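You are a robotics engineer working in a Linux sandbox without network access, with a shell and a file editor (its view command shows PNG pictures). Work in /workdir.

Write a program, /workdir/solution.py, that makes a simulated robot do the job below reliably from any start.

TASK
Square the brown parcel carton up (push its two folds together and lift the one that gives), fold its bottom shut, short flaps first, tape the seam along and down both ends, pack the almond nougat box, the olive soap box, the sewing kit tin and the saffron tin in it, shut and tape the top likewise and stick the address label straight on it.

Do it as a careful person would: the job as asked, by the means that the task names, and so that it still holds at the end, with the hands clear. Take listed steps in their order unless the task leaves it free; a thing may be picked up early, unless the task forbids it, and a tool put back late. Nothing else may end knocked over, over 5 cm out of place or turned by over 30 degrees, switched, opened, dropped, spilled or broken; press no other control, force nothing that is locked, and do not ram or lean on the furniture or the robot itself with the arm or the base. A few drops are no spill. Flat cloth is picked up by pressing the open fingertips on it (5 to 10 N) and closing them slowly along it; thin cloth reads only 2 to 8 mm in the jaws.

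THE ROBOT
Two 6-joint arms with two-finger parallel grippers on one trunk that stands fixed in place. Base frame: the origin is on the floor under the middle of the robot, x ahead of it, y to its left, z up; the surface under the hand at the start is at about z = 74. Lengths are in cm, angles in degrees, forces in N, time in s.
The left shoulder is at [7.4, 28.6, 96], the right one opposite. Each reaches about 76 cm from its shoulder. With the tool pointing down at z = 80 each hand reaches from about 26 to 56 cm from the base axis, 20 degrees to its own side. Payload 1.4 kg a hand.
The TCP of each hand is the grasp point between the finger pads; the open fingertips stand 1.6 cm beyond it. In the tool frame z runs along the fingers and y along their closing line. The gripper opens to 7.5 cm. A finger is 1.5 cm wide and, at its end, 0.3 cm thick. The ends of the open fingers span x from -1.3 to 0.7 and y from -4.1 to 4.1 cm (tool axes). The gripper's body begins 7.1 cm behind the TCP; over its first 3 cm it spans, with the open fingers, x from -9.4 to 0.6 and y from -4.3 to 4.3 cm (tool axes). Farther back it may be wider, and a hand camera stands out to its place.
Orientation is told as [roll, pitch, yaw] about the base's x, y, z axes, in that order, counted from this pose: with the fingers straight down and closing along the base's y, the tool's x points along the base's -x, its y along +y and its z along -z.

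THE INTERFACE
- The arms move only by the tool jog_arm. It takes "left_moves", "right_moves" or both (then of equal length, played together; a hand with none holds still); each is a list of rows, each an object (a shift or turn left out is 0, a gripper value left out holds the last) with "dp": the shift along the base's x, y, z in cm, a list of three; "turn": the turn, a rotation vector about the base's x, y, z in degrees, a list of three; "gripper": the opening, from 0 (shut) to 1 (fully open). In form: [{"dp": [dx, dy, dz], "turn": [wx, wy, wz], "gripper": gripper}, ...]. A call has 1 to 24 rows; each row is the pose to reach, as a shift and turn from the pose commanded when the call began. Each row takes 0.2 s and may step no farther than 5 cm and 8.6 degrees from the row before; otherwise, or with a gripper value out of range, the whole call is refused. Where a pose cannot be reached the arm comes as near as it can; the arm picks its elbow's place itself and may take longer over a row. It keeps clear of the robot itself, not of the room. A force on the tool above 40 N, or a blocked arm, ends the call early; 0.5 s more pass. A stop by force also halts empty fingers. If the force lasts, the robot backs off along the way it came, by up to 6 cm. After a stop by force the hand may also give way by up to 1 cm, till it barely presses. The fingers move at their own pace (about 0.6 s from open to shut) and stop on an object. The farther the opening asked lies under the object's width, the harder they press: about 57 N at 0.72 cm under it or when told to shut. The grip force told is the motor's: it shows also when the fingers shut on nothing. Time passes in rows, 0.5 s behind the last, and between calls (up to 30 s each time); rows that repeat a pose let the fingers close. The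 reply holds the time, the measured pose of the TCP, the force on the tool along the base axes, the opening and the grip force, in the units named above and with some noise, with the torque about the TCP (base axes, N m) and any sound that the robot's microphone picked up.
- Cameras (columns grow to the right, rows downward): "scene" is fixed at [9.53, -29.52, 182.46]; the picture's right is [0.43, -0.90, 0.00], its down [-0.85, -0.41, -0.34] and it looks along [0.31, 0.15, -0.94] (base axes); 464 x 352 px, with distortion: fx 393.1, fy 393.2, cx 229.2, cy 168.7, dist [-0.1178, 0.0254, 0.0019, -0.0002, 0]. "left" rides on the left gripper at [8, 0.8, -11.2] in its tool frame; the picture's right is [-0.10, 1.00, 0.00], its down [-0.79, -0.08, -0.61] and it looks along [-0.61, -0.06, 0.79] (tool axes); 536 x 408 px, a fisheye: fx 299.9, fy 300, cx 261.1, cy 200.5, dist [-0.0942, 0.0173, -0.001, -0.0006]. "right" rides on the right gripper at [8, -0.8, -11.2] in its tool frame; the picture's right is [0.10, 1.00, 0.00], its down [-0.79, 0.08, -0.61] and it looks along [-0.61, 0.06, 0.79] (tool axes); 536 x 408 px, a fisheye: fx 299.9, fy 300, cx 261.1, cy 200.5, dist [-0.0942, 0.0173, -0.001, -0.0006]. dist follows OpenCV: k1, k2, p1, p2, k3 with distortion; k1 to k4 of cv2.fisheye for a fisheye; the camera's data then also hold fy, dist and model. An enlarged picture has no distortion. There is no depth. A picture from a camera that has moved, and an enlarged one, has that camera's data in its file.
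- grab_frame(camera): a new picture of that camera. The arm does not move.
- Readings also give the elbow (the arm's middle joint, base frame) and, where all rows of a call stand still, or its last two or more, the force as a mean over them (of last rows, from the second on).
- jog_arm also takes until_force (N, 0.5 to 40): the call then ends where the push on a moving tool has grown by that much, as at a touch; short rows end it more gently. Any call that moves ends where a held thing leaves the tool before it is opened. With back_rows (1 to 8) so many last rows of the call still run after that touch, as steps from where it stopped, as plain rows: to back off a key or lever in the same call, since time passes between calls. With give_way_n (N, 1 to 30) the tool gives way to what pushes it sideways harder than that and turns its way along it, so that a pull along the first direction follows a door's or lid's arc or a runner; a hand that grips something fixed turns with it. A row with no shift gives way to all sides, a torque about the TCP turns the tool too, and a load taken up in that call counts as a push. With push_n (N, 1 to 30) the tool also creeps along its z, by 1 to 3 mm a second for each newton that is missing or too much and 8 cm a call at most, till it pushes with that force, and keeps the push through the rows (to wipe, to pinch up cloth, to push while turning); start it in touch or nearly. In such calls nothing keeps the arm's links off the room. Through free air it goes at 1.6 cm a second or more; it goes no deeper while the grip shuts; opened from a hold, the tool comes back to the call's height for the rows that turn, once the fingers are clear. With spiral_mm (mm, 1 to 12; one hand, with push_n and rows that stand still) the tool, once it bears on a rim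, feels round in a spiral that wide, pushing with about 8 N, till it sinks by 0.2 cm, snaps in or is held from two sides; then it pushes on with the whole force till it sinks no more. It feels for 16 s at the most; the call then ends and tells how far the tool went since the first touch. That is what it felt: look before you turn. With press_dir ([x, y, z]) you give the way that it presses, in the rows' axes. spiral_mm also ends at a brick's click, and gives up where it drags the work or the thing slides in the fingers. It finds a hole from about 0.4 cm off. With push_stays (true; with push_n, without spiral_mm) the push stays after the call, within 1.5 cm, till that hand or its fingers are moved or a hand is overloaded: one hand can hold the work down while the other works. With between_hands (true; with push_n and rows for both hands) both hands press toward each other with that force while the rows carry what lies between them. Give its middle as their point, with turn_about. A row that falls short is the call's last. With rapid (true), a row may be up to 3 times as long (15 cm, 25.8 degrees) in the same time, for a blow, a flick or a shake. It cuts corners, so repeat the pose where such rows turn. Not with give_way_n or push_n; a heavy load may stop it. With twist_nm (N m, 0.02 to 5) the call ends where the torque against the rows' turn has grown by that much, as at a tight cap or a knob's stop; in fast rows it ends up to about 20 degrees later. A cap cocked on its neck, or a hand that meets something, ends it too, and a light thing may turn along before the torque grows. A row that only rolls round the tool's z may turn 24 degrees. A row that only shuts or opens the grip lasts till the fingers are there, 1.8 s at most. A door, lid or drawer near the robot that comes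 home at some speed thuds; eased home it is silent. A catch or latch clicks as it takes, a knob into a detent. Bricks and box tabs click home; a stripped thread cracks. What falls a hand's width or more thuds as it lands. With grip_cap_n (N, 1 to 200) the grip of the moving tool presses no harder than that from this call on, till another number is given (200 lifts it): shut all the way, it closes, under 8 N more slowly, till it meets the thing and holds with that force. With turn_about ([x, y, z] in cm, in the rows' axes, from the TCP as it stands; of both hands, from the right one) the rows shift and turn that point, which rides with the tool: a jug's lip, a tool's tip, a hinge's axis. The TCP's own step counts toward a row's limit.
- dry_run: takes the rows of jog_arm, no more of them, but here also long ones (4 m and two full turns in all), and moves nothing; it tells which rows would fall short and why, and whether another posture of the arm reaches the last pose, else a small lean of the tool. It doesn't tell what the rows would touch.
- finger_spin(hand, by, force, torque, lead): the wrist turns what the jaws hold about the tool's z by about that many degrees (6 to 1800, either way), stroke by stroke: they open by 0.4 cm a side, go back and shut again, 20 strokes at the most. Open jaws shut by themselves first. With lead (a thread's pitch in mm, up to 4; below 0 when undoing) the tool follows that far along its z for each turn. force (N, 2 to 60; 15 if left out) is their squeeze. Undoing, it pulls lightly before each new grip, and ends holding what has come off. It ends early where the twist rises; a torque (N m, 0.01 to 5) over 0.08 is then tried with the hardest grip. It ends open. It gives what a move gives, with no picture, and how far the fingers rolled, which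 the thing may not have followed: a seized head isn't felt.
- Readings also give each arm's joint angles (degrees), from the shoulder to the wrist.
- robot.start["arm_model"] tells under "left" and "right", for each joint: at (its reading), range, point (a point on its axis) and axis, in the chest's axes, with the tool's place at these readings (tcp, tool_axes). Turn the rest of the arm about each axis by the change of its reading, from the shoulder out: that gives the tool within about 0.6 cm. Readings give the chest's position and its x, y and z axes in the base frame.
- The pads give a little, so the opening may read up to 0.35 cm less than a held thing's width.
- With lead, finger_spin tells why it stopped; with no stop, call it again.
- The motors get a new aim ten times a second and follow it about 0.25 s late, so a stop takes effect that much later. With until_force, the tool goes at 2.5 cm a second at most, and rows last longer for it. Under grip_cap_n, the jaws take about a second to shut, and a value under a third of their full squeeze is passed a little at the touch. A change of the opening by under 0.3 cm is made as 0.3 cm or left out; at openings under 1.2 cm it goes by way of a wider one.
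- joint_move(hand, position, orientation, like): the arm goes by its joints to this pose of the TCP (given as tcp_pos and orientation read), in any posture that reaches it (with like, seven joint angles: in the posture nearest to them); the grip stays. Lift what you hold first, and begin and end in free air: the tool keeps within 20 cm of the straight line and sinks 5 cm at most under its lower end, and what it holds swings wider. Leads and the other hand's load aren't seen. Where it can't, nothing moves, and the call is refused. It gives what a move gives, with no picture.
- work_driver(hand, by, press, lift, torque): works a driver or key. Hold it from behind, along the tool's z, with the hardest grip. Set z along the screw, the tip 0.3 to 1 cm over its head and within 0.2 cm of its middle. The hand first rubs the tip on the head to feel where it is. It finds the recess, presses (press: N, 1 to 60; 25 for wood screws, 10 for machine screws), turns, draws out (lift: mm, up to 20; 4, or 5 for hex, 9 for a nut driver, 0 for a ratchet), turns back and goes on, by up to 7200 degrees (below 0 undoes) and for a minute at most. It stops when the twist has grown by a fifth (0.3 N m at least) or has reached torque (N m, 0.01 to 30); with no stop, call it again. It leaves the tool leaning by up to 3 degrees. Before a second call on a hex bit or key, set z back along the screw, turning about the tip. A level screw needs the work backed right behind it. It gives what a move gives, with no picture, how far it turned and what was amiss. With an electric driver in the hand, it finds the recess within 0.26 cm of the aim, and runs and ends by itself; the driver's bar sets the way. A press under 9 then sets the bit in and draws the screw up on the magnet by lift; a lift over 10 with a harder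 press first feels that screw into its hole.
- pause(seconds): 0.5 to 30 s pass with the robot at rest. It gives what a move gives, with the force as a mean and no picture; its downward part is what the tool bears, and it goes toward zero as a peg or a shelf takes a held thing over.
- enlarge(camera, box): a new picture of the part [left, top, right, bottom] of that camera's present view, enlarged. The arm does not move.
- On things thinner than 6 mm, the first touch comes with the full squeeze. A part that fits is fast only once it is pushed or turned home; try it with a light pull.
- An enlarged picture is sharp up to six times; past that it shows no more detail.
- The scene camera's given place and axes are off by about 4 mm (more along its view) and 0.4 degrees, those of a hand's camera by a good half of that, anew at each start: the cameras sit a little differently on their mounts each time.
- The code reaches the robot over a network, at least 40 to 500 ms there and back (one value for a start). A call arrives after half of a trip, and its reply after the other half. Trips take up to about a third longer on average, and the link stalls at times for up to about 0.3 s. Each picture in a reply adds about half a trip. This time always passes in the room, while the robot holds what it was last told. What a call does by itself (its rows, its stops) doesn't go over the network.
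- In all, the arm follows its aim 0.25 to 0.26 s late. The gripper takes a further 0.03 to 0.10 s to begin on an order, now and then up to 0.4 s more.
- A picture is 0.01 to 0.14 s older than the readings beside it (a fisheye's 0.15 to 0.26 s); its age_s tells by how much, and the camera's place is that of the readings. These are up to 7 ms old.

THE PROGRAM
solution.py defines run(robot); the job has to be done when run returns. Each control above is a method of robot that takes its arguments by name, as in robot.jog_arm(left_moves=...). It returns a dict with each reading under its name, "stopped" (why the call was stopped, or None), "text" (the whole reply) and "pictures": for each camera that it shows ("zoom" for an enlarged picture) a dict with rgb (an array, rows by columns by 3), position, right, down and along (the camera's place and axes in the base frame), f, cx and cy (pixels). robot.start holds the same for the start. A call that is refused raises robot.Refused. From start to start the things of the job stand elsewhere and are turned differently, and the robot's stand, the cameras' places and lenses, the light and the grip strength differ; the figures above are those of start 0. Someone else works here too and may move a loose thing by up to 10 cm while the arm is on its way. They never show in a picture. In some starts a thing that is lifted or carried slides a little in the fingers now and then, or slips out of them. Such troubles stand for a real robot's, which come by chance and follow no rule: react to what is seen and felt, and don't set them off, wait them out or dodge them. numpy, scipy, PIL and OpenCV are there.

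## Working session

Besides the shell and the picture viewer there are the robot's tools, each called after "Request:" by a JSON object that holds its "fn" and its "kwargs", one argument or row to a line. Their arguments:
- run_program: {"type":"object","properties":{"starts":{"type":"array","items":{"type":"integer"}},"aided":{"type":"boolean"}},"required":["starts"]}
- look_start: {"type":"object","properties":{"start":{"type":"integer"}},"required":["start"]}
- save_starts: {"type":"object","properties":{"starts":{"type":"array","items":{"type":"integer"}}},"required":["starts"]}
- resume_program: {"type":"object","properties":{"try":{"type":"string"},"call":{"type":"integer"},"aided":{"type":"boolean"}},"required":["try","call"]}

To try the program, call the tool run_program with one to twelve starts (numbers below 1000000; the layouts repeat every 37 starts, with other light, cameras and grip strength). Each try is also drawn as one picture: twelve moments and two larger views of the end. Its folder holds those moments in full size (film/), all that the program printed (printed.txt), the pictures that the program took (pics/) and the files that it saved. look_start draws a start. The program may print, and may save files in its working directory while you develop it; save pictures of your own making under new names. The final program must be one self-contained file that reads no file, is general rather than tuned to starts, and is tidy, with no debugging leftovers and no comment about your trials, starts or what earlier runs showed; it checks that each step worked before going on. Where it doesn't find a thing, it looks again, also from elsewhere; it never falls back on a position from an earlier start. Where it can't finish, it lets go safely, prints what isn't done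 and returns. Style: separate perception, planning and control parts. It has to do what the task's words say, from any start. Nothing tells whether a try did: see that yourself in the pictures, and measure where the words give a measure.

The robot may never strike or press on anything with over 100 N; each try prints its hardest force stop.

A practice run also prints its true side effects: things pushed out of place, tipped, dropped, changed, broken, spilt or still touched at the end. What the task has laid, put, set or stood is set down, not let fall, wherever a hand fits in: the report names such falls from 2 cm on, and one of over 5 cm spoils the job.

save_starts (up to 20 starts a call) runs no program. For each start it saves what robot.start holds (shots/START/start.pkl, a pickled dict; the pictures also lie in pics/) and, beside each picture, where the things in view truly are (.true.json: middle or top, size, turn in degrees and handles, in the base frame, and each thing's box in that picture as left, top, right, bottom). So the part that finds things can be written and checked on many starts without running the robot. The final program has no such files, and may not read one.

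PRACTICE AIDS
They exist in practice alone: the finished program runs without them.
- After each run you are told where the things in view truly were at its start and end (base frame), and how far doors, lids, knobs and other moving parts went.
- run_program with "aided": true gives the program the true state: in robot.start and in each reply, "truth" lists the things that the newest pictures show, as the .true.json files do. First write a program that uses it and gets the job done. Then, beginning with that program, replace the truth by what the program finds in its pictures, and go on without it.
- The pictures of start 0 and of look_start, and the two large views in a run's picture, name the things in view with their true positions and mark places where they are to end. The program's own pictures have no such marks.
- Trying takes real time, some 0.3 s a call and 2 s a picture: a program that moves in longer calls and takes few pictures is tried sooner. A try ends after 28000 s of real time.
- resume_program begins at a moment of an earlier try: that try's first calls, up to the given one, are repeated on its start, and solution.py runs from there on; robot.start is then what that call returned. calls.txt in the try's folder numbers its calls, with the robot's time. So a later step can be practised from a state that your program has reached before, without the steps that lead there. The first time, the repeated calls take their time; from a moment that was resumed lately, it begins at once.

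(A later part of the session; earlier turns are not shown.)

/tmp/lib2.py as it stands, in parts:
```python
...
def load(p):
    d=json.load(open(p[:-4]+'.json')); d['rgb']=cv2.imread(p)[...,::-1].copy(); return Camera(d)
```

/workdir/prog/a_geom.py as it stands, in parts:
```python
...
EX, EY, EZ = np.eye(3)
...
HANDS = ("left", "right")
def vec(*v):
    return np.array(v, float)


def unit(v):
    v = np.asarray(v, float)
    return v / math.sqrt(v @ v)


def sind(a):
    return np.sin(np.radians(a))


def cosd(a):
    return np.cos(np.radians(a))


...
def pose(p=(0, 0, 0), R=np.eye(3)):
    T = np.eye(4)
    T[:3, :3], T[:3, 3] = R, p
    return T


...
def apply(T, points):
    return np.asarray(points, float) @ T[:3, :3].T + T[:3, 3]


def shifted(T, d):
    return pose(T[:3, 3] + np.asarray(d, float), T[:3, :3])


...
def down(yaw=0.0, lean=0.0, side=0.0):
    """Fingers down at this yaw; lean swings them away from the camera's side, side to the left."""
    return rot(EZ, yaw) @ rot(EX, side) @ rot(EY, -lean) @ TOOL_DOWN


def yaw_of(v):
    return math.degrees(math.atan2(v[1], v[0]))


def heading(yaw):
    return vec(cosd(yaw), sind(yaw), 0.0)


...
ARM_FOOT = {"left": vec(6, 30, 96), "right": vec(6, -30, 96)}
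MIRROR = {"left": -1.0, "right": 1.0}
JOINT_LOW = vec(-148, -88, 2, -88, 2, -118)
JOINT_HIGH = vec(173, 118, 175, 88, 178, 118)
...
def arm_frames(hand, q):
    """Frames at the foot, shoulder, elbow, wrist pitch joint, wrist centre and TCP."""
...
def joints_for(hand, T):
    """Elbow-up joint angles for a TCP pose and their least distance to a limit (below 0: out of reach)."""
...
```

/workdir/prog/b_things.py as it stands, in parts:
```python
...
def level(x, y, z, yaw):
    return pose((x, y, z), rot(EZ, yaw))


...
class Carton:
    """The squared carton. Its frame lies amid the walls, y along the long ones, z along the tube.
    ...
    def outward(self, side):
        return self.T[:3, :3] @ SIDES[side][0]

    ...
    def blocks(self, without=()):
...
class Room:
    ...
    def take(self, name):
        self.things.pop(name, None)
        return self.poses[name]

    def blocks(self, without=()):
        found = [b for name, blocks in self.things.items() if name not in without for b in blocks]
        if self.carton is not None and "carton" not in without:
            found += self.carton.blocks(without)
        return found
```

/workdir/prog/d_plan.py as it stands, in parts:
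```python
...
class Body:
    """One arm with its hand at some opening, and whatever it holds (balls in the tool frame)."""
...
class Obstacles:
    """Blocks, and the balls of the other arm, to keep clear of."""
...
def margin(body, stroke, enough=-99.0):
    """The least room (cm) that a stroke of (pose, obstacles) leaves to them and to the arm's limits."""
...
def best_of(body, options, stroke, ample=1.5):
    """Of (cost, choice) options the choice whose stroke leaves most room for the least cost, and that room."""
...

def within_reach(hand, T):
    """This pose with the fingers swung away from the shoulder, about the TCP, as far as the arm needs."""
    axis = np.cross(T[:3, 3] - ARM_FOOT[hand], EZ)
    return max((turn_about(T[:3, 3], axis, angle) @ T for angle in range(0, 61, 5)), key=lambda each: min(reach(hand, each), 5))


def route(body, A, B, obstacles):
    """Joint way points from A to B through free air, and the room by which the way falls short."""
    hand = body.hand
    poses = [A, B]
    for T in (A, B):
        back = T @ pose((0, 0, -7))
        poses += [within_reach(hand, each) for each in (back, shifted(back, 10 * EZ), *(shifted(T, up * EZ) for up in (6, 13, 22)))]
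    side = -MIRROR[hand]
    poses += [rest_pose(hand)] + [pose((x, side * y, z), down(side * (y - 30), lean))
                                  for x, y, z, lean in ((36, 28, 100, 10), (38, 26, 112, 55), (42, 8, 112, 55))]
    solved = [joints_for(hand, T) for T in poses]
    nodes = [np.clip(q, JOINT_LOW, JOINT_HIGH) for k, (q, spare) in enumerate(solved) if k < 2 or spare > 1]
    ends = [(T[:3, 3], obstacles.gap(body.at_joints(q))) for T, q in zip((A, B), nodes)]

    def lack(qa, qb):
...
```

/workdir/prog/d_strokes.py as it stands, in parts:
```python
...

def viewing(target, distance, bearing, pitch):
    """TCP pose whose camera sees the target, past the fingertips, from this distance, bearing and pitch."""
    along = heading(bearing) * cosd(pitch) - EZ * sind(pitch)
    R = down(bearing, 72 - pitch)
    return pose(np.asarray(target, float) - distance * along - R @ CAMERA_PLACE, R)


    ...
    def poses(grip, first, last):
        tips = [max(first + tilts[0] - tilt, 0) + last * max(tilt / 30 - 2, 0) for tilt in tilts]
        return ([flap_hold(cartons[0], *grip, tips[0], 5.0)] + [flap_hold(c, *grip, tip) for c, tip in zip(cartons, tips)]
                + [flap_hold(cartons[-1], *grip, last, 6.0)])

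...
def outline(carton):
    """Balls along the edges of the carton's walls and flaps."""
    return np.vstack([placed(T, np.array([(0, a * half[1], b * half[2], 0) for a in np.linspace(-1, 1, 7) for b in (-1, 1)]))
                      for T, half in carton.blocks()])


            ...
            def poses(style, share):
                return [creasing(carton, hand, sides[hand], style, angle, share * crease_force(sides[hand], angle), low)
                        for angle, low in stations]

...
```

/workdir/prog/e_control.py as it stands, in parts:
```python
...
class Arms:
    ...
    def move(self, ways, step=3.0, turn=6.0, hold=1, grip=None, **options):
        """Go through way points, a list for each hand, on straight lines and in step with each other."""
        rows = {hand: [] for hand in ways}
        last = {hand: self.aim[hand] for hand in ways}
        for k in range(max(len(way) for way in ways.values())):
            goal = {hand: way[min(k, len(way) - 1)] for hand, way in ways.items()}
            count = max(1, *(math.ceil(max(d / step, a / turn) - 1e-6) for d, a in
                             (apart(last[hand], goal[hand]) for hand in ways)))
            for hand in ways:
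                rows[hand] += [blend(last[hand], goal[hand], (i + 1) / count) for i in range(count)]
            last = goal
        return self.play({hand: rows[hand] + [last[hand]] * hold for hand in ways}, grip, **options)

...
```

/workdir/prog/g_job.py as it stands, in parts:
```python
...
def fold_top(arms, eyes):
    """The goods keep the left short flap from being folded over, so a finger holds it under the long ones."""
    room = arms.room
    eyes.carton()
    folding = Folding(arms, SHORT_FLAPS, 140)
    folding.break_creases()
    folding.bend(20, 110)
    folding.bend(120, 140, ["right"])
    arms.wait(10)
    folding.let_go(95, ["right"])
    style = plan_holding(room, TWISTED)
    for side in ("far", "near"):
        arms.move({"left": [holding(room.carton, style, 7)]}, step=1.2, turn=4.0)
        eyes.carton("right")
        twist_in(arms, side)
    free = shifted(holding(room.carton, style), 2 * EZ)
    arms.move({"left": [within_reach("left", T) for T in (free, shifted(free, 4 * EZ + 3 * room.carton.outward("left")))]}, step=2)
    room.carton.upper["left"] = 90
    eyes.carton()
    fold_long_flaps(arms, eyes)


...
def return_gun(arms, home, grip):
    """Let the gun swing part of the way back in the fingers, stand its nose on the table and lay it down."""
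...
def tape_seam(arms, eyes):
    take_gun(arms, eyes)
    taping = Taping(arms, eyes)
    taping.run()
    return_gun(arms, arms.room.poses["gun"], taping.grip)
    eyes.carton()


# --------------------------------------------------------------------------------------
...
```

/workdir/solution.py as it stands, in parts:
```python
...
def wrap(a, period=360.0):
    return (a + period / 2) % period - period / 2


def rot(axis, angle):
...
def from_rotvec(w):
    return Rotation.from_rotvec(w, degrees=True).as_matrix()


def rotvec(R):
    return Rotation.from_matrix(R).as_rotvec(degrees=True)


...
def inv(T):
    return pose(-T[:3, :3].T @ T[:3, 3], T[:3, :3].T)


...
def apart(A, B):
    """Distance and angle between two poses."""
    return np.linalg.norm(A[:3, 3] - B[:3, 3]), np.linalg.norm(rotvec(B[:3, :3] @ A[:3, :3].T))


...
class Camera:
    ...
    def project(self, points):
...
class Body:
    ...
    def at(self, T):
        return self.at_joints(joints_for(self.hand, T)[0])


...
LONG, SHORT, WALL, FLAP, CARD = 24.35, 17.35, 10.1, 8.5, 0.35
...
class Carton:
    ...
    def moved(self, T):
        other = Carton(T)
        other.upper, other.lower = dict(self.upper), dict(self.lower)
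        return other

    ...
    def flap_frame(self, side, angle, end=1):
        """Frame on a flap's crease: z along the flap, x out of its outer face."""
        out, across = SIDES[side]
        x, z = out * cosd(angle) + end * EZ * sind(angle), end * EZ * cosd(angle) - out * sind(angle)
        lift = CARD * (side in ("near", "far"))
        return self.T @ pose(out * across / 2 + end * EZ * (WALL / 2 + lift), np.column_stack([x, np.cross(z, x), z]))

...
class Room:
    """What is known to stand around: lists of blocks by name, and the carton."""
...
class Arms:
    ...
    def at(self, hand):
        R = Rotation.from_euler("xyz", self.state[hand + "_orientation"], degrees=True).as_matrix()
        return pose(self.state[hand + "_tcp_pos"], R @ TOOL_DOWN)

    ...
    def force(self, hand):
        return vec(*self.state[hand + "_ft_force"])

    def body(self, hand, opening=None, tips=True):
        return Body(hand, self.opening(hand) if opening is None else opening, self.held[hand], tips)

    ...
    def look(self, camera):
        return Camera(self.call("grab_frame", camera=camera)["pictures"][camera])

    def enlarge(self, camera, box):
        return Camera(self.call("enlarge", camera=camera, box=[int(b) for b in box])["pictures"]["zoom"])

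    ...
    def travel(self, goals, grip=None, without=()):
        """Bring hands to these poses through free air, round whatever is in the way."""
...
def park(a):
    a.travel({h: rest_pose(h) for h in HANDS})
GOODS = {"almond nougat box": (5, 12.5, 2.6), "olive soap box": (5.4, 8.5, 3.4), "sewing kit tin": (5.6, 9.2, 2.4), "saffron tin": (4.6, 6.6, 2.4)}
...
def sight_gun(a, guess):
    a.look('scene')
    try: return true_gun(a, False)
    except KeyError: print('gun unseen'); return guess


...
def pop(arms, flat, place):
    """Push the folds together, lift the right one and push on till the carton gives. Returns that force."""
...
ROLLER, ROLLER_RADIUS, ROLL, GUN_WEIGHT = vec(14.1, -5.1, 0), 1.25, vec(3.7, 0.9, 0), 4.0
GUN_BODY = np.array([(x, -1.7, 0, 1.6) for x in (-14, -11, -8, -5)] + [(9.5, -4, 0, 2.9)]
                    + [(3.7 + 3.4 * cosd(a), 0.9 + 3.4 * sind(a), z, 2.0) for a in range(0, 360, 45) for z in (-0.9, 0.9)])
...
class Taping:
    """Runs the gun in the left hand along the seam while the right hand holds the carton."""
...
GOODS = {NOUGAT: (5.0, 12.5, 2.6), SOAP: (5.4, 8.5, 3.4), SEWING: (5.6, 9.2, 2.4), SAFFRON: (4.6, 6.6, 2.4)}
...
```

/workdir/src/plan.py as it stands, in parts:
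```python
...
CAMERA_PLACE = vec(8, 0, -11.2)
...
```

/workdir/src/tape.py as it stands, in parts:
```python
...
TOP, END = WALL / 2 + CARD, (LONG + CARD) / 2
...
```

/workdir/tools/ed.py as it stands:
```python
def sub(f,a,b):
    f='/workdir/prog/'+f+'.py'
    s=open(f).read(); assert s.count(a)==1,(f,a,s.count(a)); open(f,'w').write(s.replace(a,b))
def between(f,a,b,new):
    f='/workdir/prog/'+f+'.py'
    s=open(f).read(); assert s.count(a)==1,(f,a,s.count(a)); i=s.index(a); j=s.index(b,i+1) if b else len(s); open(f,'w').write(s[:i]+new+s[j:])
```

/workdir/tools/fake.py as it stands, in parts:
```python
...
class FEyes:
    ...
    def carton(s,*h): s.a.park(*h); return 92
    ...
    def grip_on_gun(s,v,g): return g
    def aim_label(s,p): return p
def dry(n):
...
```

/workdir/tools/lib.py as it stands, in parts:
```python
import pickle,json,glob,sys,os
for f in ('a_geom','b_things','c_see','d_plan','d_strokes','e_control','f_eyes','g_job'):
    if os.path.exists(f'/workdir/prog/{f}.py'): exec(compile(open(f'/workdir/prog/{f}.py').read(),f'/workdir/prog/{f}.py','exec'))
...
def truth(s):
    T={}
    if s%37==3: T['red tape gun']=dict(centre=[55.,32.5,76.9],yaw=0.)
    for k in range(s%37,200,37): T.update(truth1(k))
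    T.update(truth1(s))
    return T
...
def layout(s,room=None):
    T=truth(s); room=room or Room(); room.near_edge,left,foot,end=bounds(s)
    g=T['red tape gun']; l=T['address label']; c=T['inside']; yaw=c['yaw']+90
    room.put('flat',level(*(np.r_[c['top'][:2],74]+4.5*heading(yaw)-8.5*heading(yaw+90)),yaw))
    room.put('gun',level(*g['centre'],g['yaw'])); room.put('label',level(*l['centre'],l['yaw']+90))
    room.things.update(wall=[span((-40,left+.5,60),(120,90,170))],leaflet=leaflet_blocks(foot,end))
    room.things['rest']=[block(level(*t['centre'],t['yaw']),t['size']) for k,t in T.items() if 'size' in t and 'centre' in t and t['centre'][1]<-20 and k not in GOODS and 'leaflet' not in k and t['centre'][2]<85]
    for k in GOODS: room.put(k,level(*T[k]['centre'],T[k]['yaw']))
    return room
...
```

```bash
cd /workdir; python3 - <<'EOF'
exec(open('/workdir/tools/ed.py').read())
between('d_plan','def within_reach','def route','''def within_reach(hand, T, spare=0.5):
    """The pose at this place, turned if need be, that keeps the joints this far within their limits."""
    near = T
    for _ in range(8):
        q, room = joints_for(hand, T)
        if room > 0.6 * spare:
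            return T
        near = arm_frames(hand, np.clip(q, JOINT_LOW + spare, JOINT_HIGH - spare))[-1]
        T = pose(T[:3, 3], near[:3, :3])
    return near


''')
sub('d_plan','within_reach(hand, each) for each','within_reach(hand, each, 5) for each')
sub('g_job','''[within_reach("left", T) for T in (free, shifted(free, 4 * EZ + 3 * room.carton.outward("left")))]''','''[free, shifted(free, 4 * EZ + 3 * room.carton.outward("left"))]''')
sub('e_control','''            goal = {hand: way[min(k, len(way) - 1)] for hand, way in ways.items()}''','''            goal = {hand: within_reach(hand, way[min(k, len(way) - 1)]) for hand, way in ways.items()}''')
between('d_strokes','def viewing','# ----','''def viewing(target, distance, bearing, pitch, pan=0.0):
    """TCP pose whose camera sees the target, past the fingertips, from this distance, bearing and pitch."""
    along = heading(bearing) * cosd(pitch) - EZ * sind(pitch)
    R = down(bearing + pan, 72 - pitch)
    return pose(np.asarray(target, float) - distance * along - R @ CAMERA_PLACE, R)


def plan_viewing(room, hand, target, distance, pitch=65, bearing=None):
    """A pose for looking at the target that the arm can take, from as near this pitch and bearing as may be."""
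    obstacles = Obstacles(room.blocks())
    bearing = yaw_of(target - ARM_FOOT[hand]) if bearing is None else bearing
    options = [(abs(turn) / 60 + abs(steeper) / 30 + abs(pan) / 50, (bearing + turn, pitch + steeper, pan))
               for turn in (0, -15, 15, -30, 30, -45, 45) for steeper in (0, -10, 10, -20, -30) for pan in (0, -20, 20, -40, 40)]
    return viewing(target, distance, *best_of(Body(hand, 7.5), options, lambda view: [(viewing(target, distance, *view), obstacles)], 2.5)[0])


''')
sub('g_job','''    return_gun(arms, arms.room.poses["gun"], taping.grip)
    eyes.carton()
''','''    return_gun(arms, arms.room.poses["gun"], taping.grip)
    eyes.carton()
    eyes.tape()
''')
EOF
cat > /tmp/t1.py <<'EOF'
exec(open('/tmp/lib.py').read())
for s,lower,pl in ((7,0,(42,2,-46)),(7,90,(42,2,-46)),(8,0,(44,-6,-55)),(8,90,(44,-6,-58)),(36,0,(42,-8,-58)),(17,90,(48,-5,-52)),(4,90,(42,0,-37)),(22,90,(40,1,-46))):
    room=layout(s); room.take('flat'); c=room.carton=Carton((*pl,90),90,lower); o=''
    for h in HANDS:
        t=apply(c.T,(0,-MIRROR[h]*END,TOP-2.5)); T=plan_viewing(room,h,t,24,40,yaw_of(-c.outward(h))); cam=apply(T,CAMERA_PLACE)
        d=unit(t-cam); dt=T[:3,:3].T@d
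        o+=f' | {h} {T[:3,3].round()} inc {np.degrees(np.arccos(-d@c.outward(h))):.0f} offaxis {np.degrees(np.arccos(dt@vec(-.61,0,.79))):.0f} m {margin(Body(h,7.5),[(T,Obstacles(room.blocks()))]):.1f}'
    print(s,lower,o)
EOF
python3 /tmp/t1.py
```

```text
7 0  | left [56. 19. 99.] inc 52 offaxis 27 m 2.6 | right [ 29. -11. 101.] inc 40 offaxis 20 m 5.8
7 90  | left [51. 16. 92.] inc 57 offaxis 20 m 4.0 | right [ 29. -11.  92.] inc 40 offaxis 20 m 5.8
8 0  | left [65. 13. 96.] inc 46 offaxis 45 m 4.4 | right [ 29. -16. 101.] inc 40 offaxis 20 m 5.8
8 90  | left [66. 11. 88.] inc 46 offaxis 45 m 4.2 | right [ 29. -16.  92.] inc 40 offaxis 20 m 5.8
36 0  | left [64.  9. 96.] inc 46 offaxis 45 m 4.5 | right [ 27. -18. 101.] inc 40 offaxis 20 m 5.8
17 90  | left [68. 15. 88.] inc 46 offaxis 45 m 4.6 | right [ 34. -16.  92.] inc 40 offaxis 20 m 5.8
4 90  | left [50. 15. 92.] inc 48 offaxis 20 m 3.1 | right [ 31. -14.  92.] inc 40 offaxis 20 m 5.8
22 90  | left [49. 15. 92.] inc 57 offaxis 20 m 5.2 | right [ 27. -12.  92.] inc 40 offaxis 20 m 5.8
```

```bash
cd /workdir; mkdir -p dev; cat > dev/log.py <<'EOF'


# ---- development only: logging, truth, resuming ----
import pickle, traceback, time as _time
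np.set_printoptions(suppress=True, linewidth=200, precision=2)
_LOG = open('log.txt', 'w')
def log(*a):
    print(*a, file=_LOG, flush=True)
def room_state(r):
    c = r.carton
    return dict(things=dict(r.things), poses=dict(r.poses), near_edge=r.near_edge, carton=None if c is None else (c.place.copy(), dict(c.upper), c.lower))
def set_room(r, s):
    r.things, r.poses, r.near_edge = dict(s['things']), dict(s['poses']), s['near_edge']
    r.carton = None if s['carton'] is None else Carton(*s['carton'])
def phase():
    st = [f.name for f in traceback.extract_stack()]
    return '/'.join([f for f in st if f not in ('<module>', 'call', 'play', 'move', 'grip', '<lambda>', 'run', '__init__', 'phase', '<listcomp>')][-2:])
_Arms = Arms
class Arms(_Arms):
    def __init__(self, robot, room):
        super().__init__(robot, room)
        self.n = 0; self.views = []; self.pics = []; self.trace = []
        self.T = {}; self.merge()
    def merge(self):
        self.T.update(self.truth())
    def call(self, name, **k):
        r = super().call(name, **k); self.n += 1
        if r.get('pictures'): self.pics.append((self.n, list(r['pictures'])[0]))
        if r.get('heard') and r['heard'].replace('rip', '').strip(', '): log('  HEARD', self.n, phase(), r['heard'])
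        if r.get('stopped'): log('  STOP', self.n, phase(), r['stopped'][:110])
        for key in r:
            if 'out of reach' in key: log('  SHORT', self.n, phase(), key[:5], r[key][:110])
        return r
    def play(self, rows, grip=None, **o):
        s = super().play(rows, grip, **o)
        self.trace.append(dict(n=self.n, phase=phase(), t=self.state['time_s'], aim=dict(self.aim), at={h: self.at(h) for h in HANDS}, F={h: self.force(h) for h in HANDS},
                               opening={h: self.opening(h) for h in HANDS}, heard=list(self.heard), room=room_state(self.room), held=dict(self.held), weight=dict(self.weight)))
        return s
    def truth(self):
        return {t["name"].replace("brown parcel carton ", ""): t for t in self.state.get("truth", [])}
    def record(self, tag, **ctx):
        self.views.append(dict(tag=tag, n=self.n, pics=self.pics, truth=self.truth(), at={h: self.at(h) for h in HANDS}, opening={h: self.opening(h) for h in HANDS}, room=room_state(self.room), **ctx))
        self.pics = []
    def dump(self):
        pickle.dump(self.views, open('views.pkl', 'wb')); pickle.dump(self.trace, open('trace.pkl', 'wb'))
_route = route
def route(body, A, B, obstacles):
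    nodes, lack = _route(body, A, B, obstacles)
    if lack > 1.0: log('  route lacks', body.hand, phase(), round(lack, 1), len(nodes))
    return nodes, lack

def true_carton(T, old):
    """(place, corner, upper angles, lower angles) from the truth."""
    walls = [t for k, t in T.items() if k.endswith('wall')]
    F = [(k, vec(*t['pivot']), vec(*t['axis']), t['now']) for k, t in T.items() if k.endswith('flap')]
    if not F: return None
    if walls: ax = vec(*walls[0]['axis'])
    else: ax = old.T[:3, 2]
    tilt = math.degrees(math.asin(min(1, abs(ax[2]))))
    model = Carton((*old.place[:3], 90 if tilt > 45 else 0), old.upper, old.lower)
    for it in range(3):
        pairs = []
        for k, p, a, now in F:
            short = k.split()[0] in ('left', 'right')
            c = [(np.linalg.norm(model.flap_frame(s, 0, e)[:3, 3] - p), s, e) for s in (('left', 'right') if short else ('near', 'far')) for e in (1, -1)]
            _, s, e = min(c); pairs.append((s, e, p, a, now))
        if tilt > 45: dy = np.mean([wrap(yaw_of(a) - yaw_of(model.flap_frame(s, 0, e)[:3, 1]), 180) for s, e, p, a, now in pairs])
        else: dy = wrap(yaw_of(ax) - model.yaw, 180)
        model = model.moved(model.place + (0, 0, dy, 0))
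        d = np.mean([p - model.flap_frame(s, 0, e)[:3, 3] for s, e, p, a, now in pairs], axis=0)
        model = model.moved(model.place + (d[0], d[1], 0, 0))
    w = (T.get('left wall') or T.get('right wall') or {}).get('now', 90)
    if tilt < 45 and 'inside' in T and not old.lower:
        c = T['inside']; p = np.r_[c['top'][:2], 0] + 4.5 * heading(model.yaw) - 8.6 * cosd(w) * heading(model.yaw + 90)
        if np.linalg.norm(p[:2] - model.place[:2]) < 3: model = model.moved((*p[:2], model.yaw, 0))
    return model.place, w, {s: round(now) for s, e, p, a, now in pairs if e == 1}, {s: round(now) for s, e, p, a, now in pairs if e == -1}, round(tilt), round(d[2], 1)
def true_gun(T, Y):
    t = T['red tape gun']; c = vec(*t['centre']); m = vec(*t['handles'][0]); d = c - m
    n = unit(np.cross(d, Y)); X = rot(n, -math.degrees(math.atan2(1.7, 9.4))) @ unit(d)
    return pose(c, np.column_stack([X, np.cross(n, X), n]))
def true_pose(T, name):
    if name == 'flat':
        c = T['inside']; yaw = c['yaw'] + 90
        return level(*(np.r_[c['top'][:2], 74] + 4.5 * heading(yaw) - 8.5 * heading(yaw + 90)), wrap(yaw, 180))
    t = T[{'gun': 'red tape gun', 'label': 'address label'}.get(name, name)]
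    return level(*t['centre'], t['yaw'] + 90 * (name == 'label'))
def rollrep(a, tag, grip=None):
    a.look('scene'); T = a.truth(); s = ''; a.pics.pop()
    tc = true_carton(T, a.room.carton); C = a.room.carton if tc is None else a.room.carton.moved(tc[0])
    if 'red tape gun' in T:
        G = inv(C.T) @ true_gun(T, a.at('left')[:3, 1]); r = apply(G, ROLLER)
        s = f's {-r[1]:.1f} n {r[0]:.1f} z {r[2] - TOP:.1f} g {math.degrees(math.asin(G[1, 0])):.0f} side {math.degrees(math.asin(G[0, 0])):.0f}'
    if grip is not None:
        G = inv(a.room.carton.T) @ a.at('left') @ inv(grip); r = apply(G, ROLLER)
        s += f' | read s {-r[1]:.1f} n {r[0]:.1f} z {r[2] - TOP:.1f} g {math.degrees(math.asin(G[1, 0])):.0f} side {math.degrees(math.asin(G[0, 0])):.0f}'
    log(f'  [{a.n}]', tag, s, '| box', None if tc is None else np.round(tc[0] - a.room.carton.place, 1)[:3], None if tc is None else [tc[2].get(k) for k in ('near', 'far')], *a.heard)
if globals().get('ROLLREP', True):
    _roll = Taping.roll
    def roll(self, stations, **o):
        r = _roll(self, stations, **o); rollrep(self.arms, str(stations[-1]), self.grip); return r
    Taping.roll = roll

def run(robot):
    arms = Arms(robot, Room()); eyes = Eyes(arms); first, last = 0, globals().get('LAST', 99); snaps = {}
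    R = globals().get('RESUME')
    if R:
        first, arms.n, arms.aim, arms.rests = R['step'], R['n'], R['aim'], R['rests']; set_room(arms.room, R['room']); eyes.__dict__.update(R['eyes'])
    try:
        for i, (what, step) in list(enumerate(STEPS))[first:last + 1]:
            snaps[i] = dict(step=i, n=arms.n, aim=dict(arms.aim), rests=dict(arms.rests), room=room_state(arms.room), eyes={k: v for k, v in eyes.__dict__.items() if k in ('correction',)})
            pickle.dump(snaps, open('snaps.pkl', 'wb'))
            log(f'== {i} {what} [{arms.n}] t{arms.state["time_s"]:.0f}')
            step(arms, eyes); arms.dump()
        i += 1
        snaps[i] = dict(step=i, n=arms.n, aim=dict(arms.aim), rests=dict(arms.rests), room=room_state(arms.room), eyes={k: v for k, v in eyes.__dict__.items() if k in ('correction',)})
        pickle.dump(snaps, open('snaps.pkl', 'wb'))
        log(f'== done [{arms.n}] t{arms.state["time_s"]:.0f}')
    except Exception as e:
        log('FAILED', arms.n, traceback.format_exc()[-700:]); print('FAILED', what, repr(e))
    arms.dump()
EOF
cat > dev/truth_eyes.py <<'EOF'


class Eyes:
    def __init__(self, arms):
        self.a, self.room, self.scene = arms, arms.room, None
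    def zoom(self, points, pad=6):
        if self.scene is None: self.scene = self.a.look('scene')
        uv = self.scene.project(np.array(points, float)); h, w = self.scene.rgb.shape[:2]
        lo, hi = np.clip(uv.min(0) - pad, 0, (w - 30, h - 30)), np.clip(uv.max(0) + pad, 30, (w, h))
        return self.a.enlarge('scene', [*lo, *hi])
    def survey(self):
        a, room = self.a, self.room
        def miss(L): return np.mean([np.linalg.norm(vec(*t['centre']) - L['centres'][k]) for k, t in a.T.items() if k in L['centres']])
        k = min(LAYOUTS, key=lambda k: miss(LAYOUTS[k])); log('layout', k, round(miss(LAYOUTS[k]), 2)); set_room(room, LAYOUTS[k]['room'])
        a.park(); self.scene = a.look('scene'); a.record('survey'); T = a.truth()
        for lo, hi in (((20, 5), (85, 65)), ((20, -38), (70, 30)), ((20, -70), (75, -15))):
            self.zoom([(x, y, 76) for x in (lo[0], hi[0]) for y in (lo[1], hi[1])]); a.record('survey zoom')
        for name in list(room.poses):
            try: room.put(name, true_pose(T, name))
            except KeyError: log('  unseen', name)
    def flat(self):
        for h in HANDS: self.a.look(h); self.a.record('flat', hand=h)
        self.a.look('scene'); self.a.record('flat scene')
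        new = true_pose(self.a.truth(), 'flat'); log('  flat', new[:2, 3], round(yaw_of(new[:3, 0])), 'moved', np.round(apart(new, self.room.poses['flat']), 1))
        self.room.put('flat', new); return new
    def carton(self, *hands):
        a = self.a; a.park(*hands); old = self.room.carton
        a.look('scene'); T = a.truth()
        self.zoom(outline(old)[:, :3], 12); T.update(a.truth()); a.state['truth'] = list(T.values()); a.record('carton', phase=phase())
        place, w, up, low, tilt, dz = true_carton(T, old)
        log(f'  [{a.n}] {phase()} box', place, 'moved', np.round(place - old.place, 1)[:3], 'corner', w, 'tilt', tilt, 'dz', dz, up, low if old.lower else '')
        self.room.carton = old.moved(place); return w
    def close_look(self, hand, name):
        self.a.look(hand); self.a.record('close', hand=hand, name=name)
        try: new = true_pose(self.a.truth(), name)
        except KeyError:
            log('  unseen close', name); self.a.look('scene'); new = true_pose(self.a.truth(), name)
        if name in GOODS and abs(wrap(yaw_of(new[:3, 0]) - yaw_of(self.room.poses[name][:3, 0]))) > 90: new = new @ level(0, 0, 0, 180)
        log(f'  [{self.a.n}]', name, new[:3, 3], 'moved', np.round(apart(new, self.room.poses[name]), 1)); self.room.put(name, new); return new
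    def sight_gun(self, grip):
        a = self.a; gun = a.at('left') @ inv(grip)
        a.look('scene'); T = a.truth()
        self.zoom(np.vstack([apply(gun, GUN_BODY[:, :3]), apply(gun, [ROLLER]), apply(self.room.carton.T, [(0, y, TOP) for y in (-12, 12)])]), 22); T.update(a.truth())
        a.look('right'); a.look('left'); a.state['truth'] = list(T.values()); a.record('gun')
        if 'red tape gun' not in T: log('  gun unseen'); return None
        g = inv(true_gun(T, a.at('left')[:3, 1])) @ a.at('left'); log(f'  [{a.n}] grip', g[:3, 3], np.round(rotvec(g[:3, :3]), 1), a.opening('left')); return g
    def grip_on_gun(self, sightings, grip):
        G = [g for g in sightings if g is not None] or [grip]
        return pose(np.mean([g[:3, 3] for g in G], axis=0), from_rotvec(np.mean([rotvec(g[:3, :3]) for g in G], axis=0)))
    def aim_label(self, place):
        a = self.a; a.look('left'); a.record('label in hand'); self.zoom(apply(place, [(x, y, z) for x in (-9, 9) for y in (-9, 9) for z in (0, 10)])); a.record('label zoom'); return place
    def tape(self):
        a, c = self.a, self.room.carton
        a.travel({h: plan_viewing(self.room, h, apply(c.T, (0, -MIRROR[h] * END, TOP - 2.5)), 24, 40, yaw_of(-c.outward(h))) for h in HANDS}, grip=dict.fromkeys(HANDS, 7.5))
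        for h in HANDS: a.look(h); a.record('tape', hand=h)
_pack = pack
def pack(arms, eyes, name):
    _pack(arms, eyes, name)
    arms.look('right'); arms.record('packed', name=name); T = arms.truth(); C = inv(arms.room.carton.T)
    log(f'  [{arms.n}] packed', [(k.split()[1], np.round(apply(C, T[k]['centre']), 1).tolist(), T[k].get('tilt')) for k in GOODS if k in T and k not in arms.room.things])
_stick = stick_label
def stick_label(arms, eyes):
    _stick(arms, eyes); eyes.carton(); t = arms.truth().get('address label')
    if t: log('  label', np.round(apply(inv(arms.room.carton.T), t['centre']), 1), 'yaw', round(wrap(t['yaw'] - arms.room.carton.yaw, 180)), 'tilt', t['tilt'])
STEPS[-1] = (STEPS[-1][0], stick_label)
EOF
cat > tools/mklayouts.py <<'EOF'
exec(open('/tmp/lib.py').read())
def room_state(r): return dict(things=dict(r.things), poses=dict(r.poses), near_edge=r.near_edge, carton=None)
L={s:dict(centres={k:vec(*t['centre']) for k,t in truth(s).items() if 'centre' in t},room=room_state(layout(s))) for s in range(37)}
import zlib,base64
open('/workdir/dev/layouts.py','w').write('import zlib,base64\nLAYOUTS=pickle.loads(zlib.decompress(base64.b64decode(%r)))\n'%base64.b64encode(zlib.compress(pickle.dumps(L))))
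EOF
python3 tools/mklayouts.py; wc -c dev/layouts.py
cat > build.sh <<'EOF'
#!/bin/bash
# build.sh [extra dev files...] ; stdin is put before the dev files
cd /workdir; cat prog/[a-h]_*.py - "$@" > solution.py; python3 -m py_compile solution.py
EOF
chmod +x build.sh
cat > tools/res.py <<'EOF'
import sys,glob,pickle,zlib,base64
# res.py run_start step -> code that resumes there
run=sorted(glob.glob(f'/workdir/runs/{sys.argv[1]}*'))[-1]; S=pickle.load(open(run+'/snaps.pkl','rb'))[int(sys.argv[2])]
print('import pickle,zlib,base64\nRESUME=pickle.loads(zlib.decompress(base64.b64decode(%r)))'%base64.b64encode(zlib.compress(pickle.dumps(S))))
print(run.split('/')[-1],'call',S['n'],file=sys.stderr)
EOF
./build.sh dev/log.py dev/layouts.py dev/truth_eyes.py </dev/null; python3 -m pyflakes solution.py 2>/dev/null | head; export OMP_NUM_THREADS=1; python3 /tmp/fake.py 2 2>&1 | tail -3
```

```text
27136 dev/layouts.py
    eyes.tape()
    ^^^^^^^^^
AttributeError: 'FEyes' object has no attribute 'tape'
```

```bash
cd /workdir; sed -i 's/    def aim_label(s,p): return p/    def aim_label(s,p): return p\n    def tape(s): pass/' /tmp/fake.py; export OMP_NUM_THREADS=1; python3 /tmp/fake.py 2 2>&1 | tail -3
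```

```text
== 2 spot[42,2,-46] spot[42,2,-49] | t920 cpu26
```

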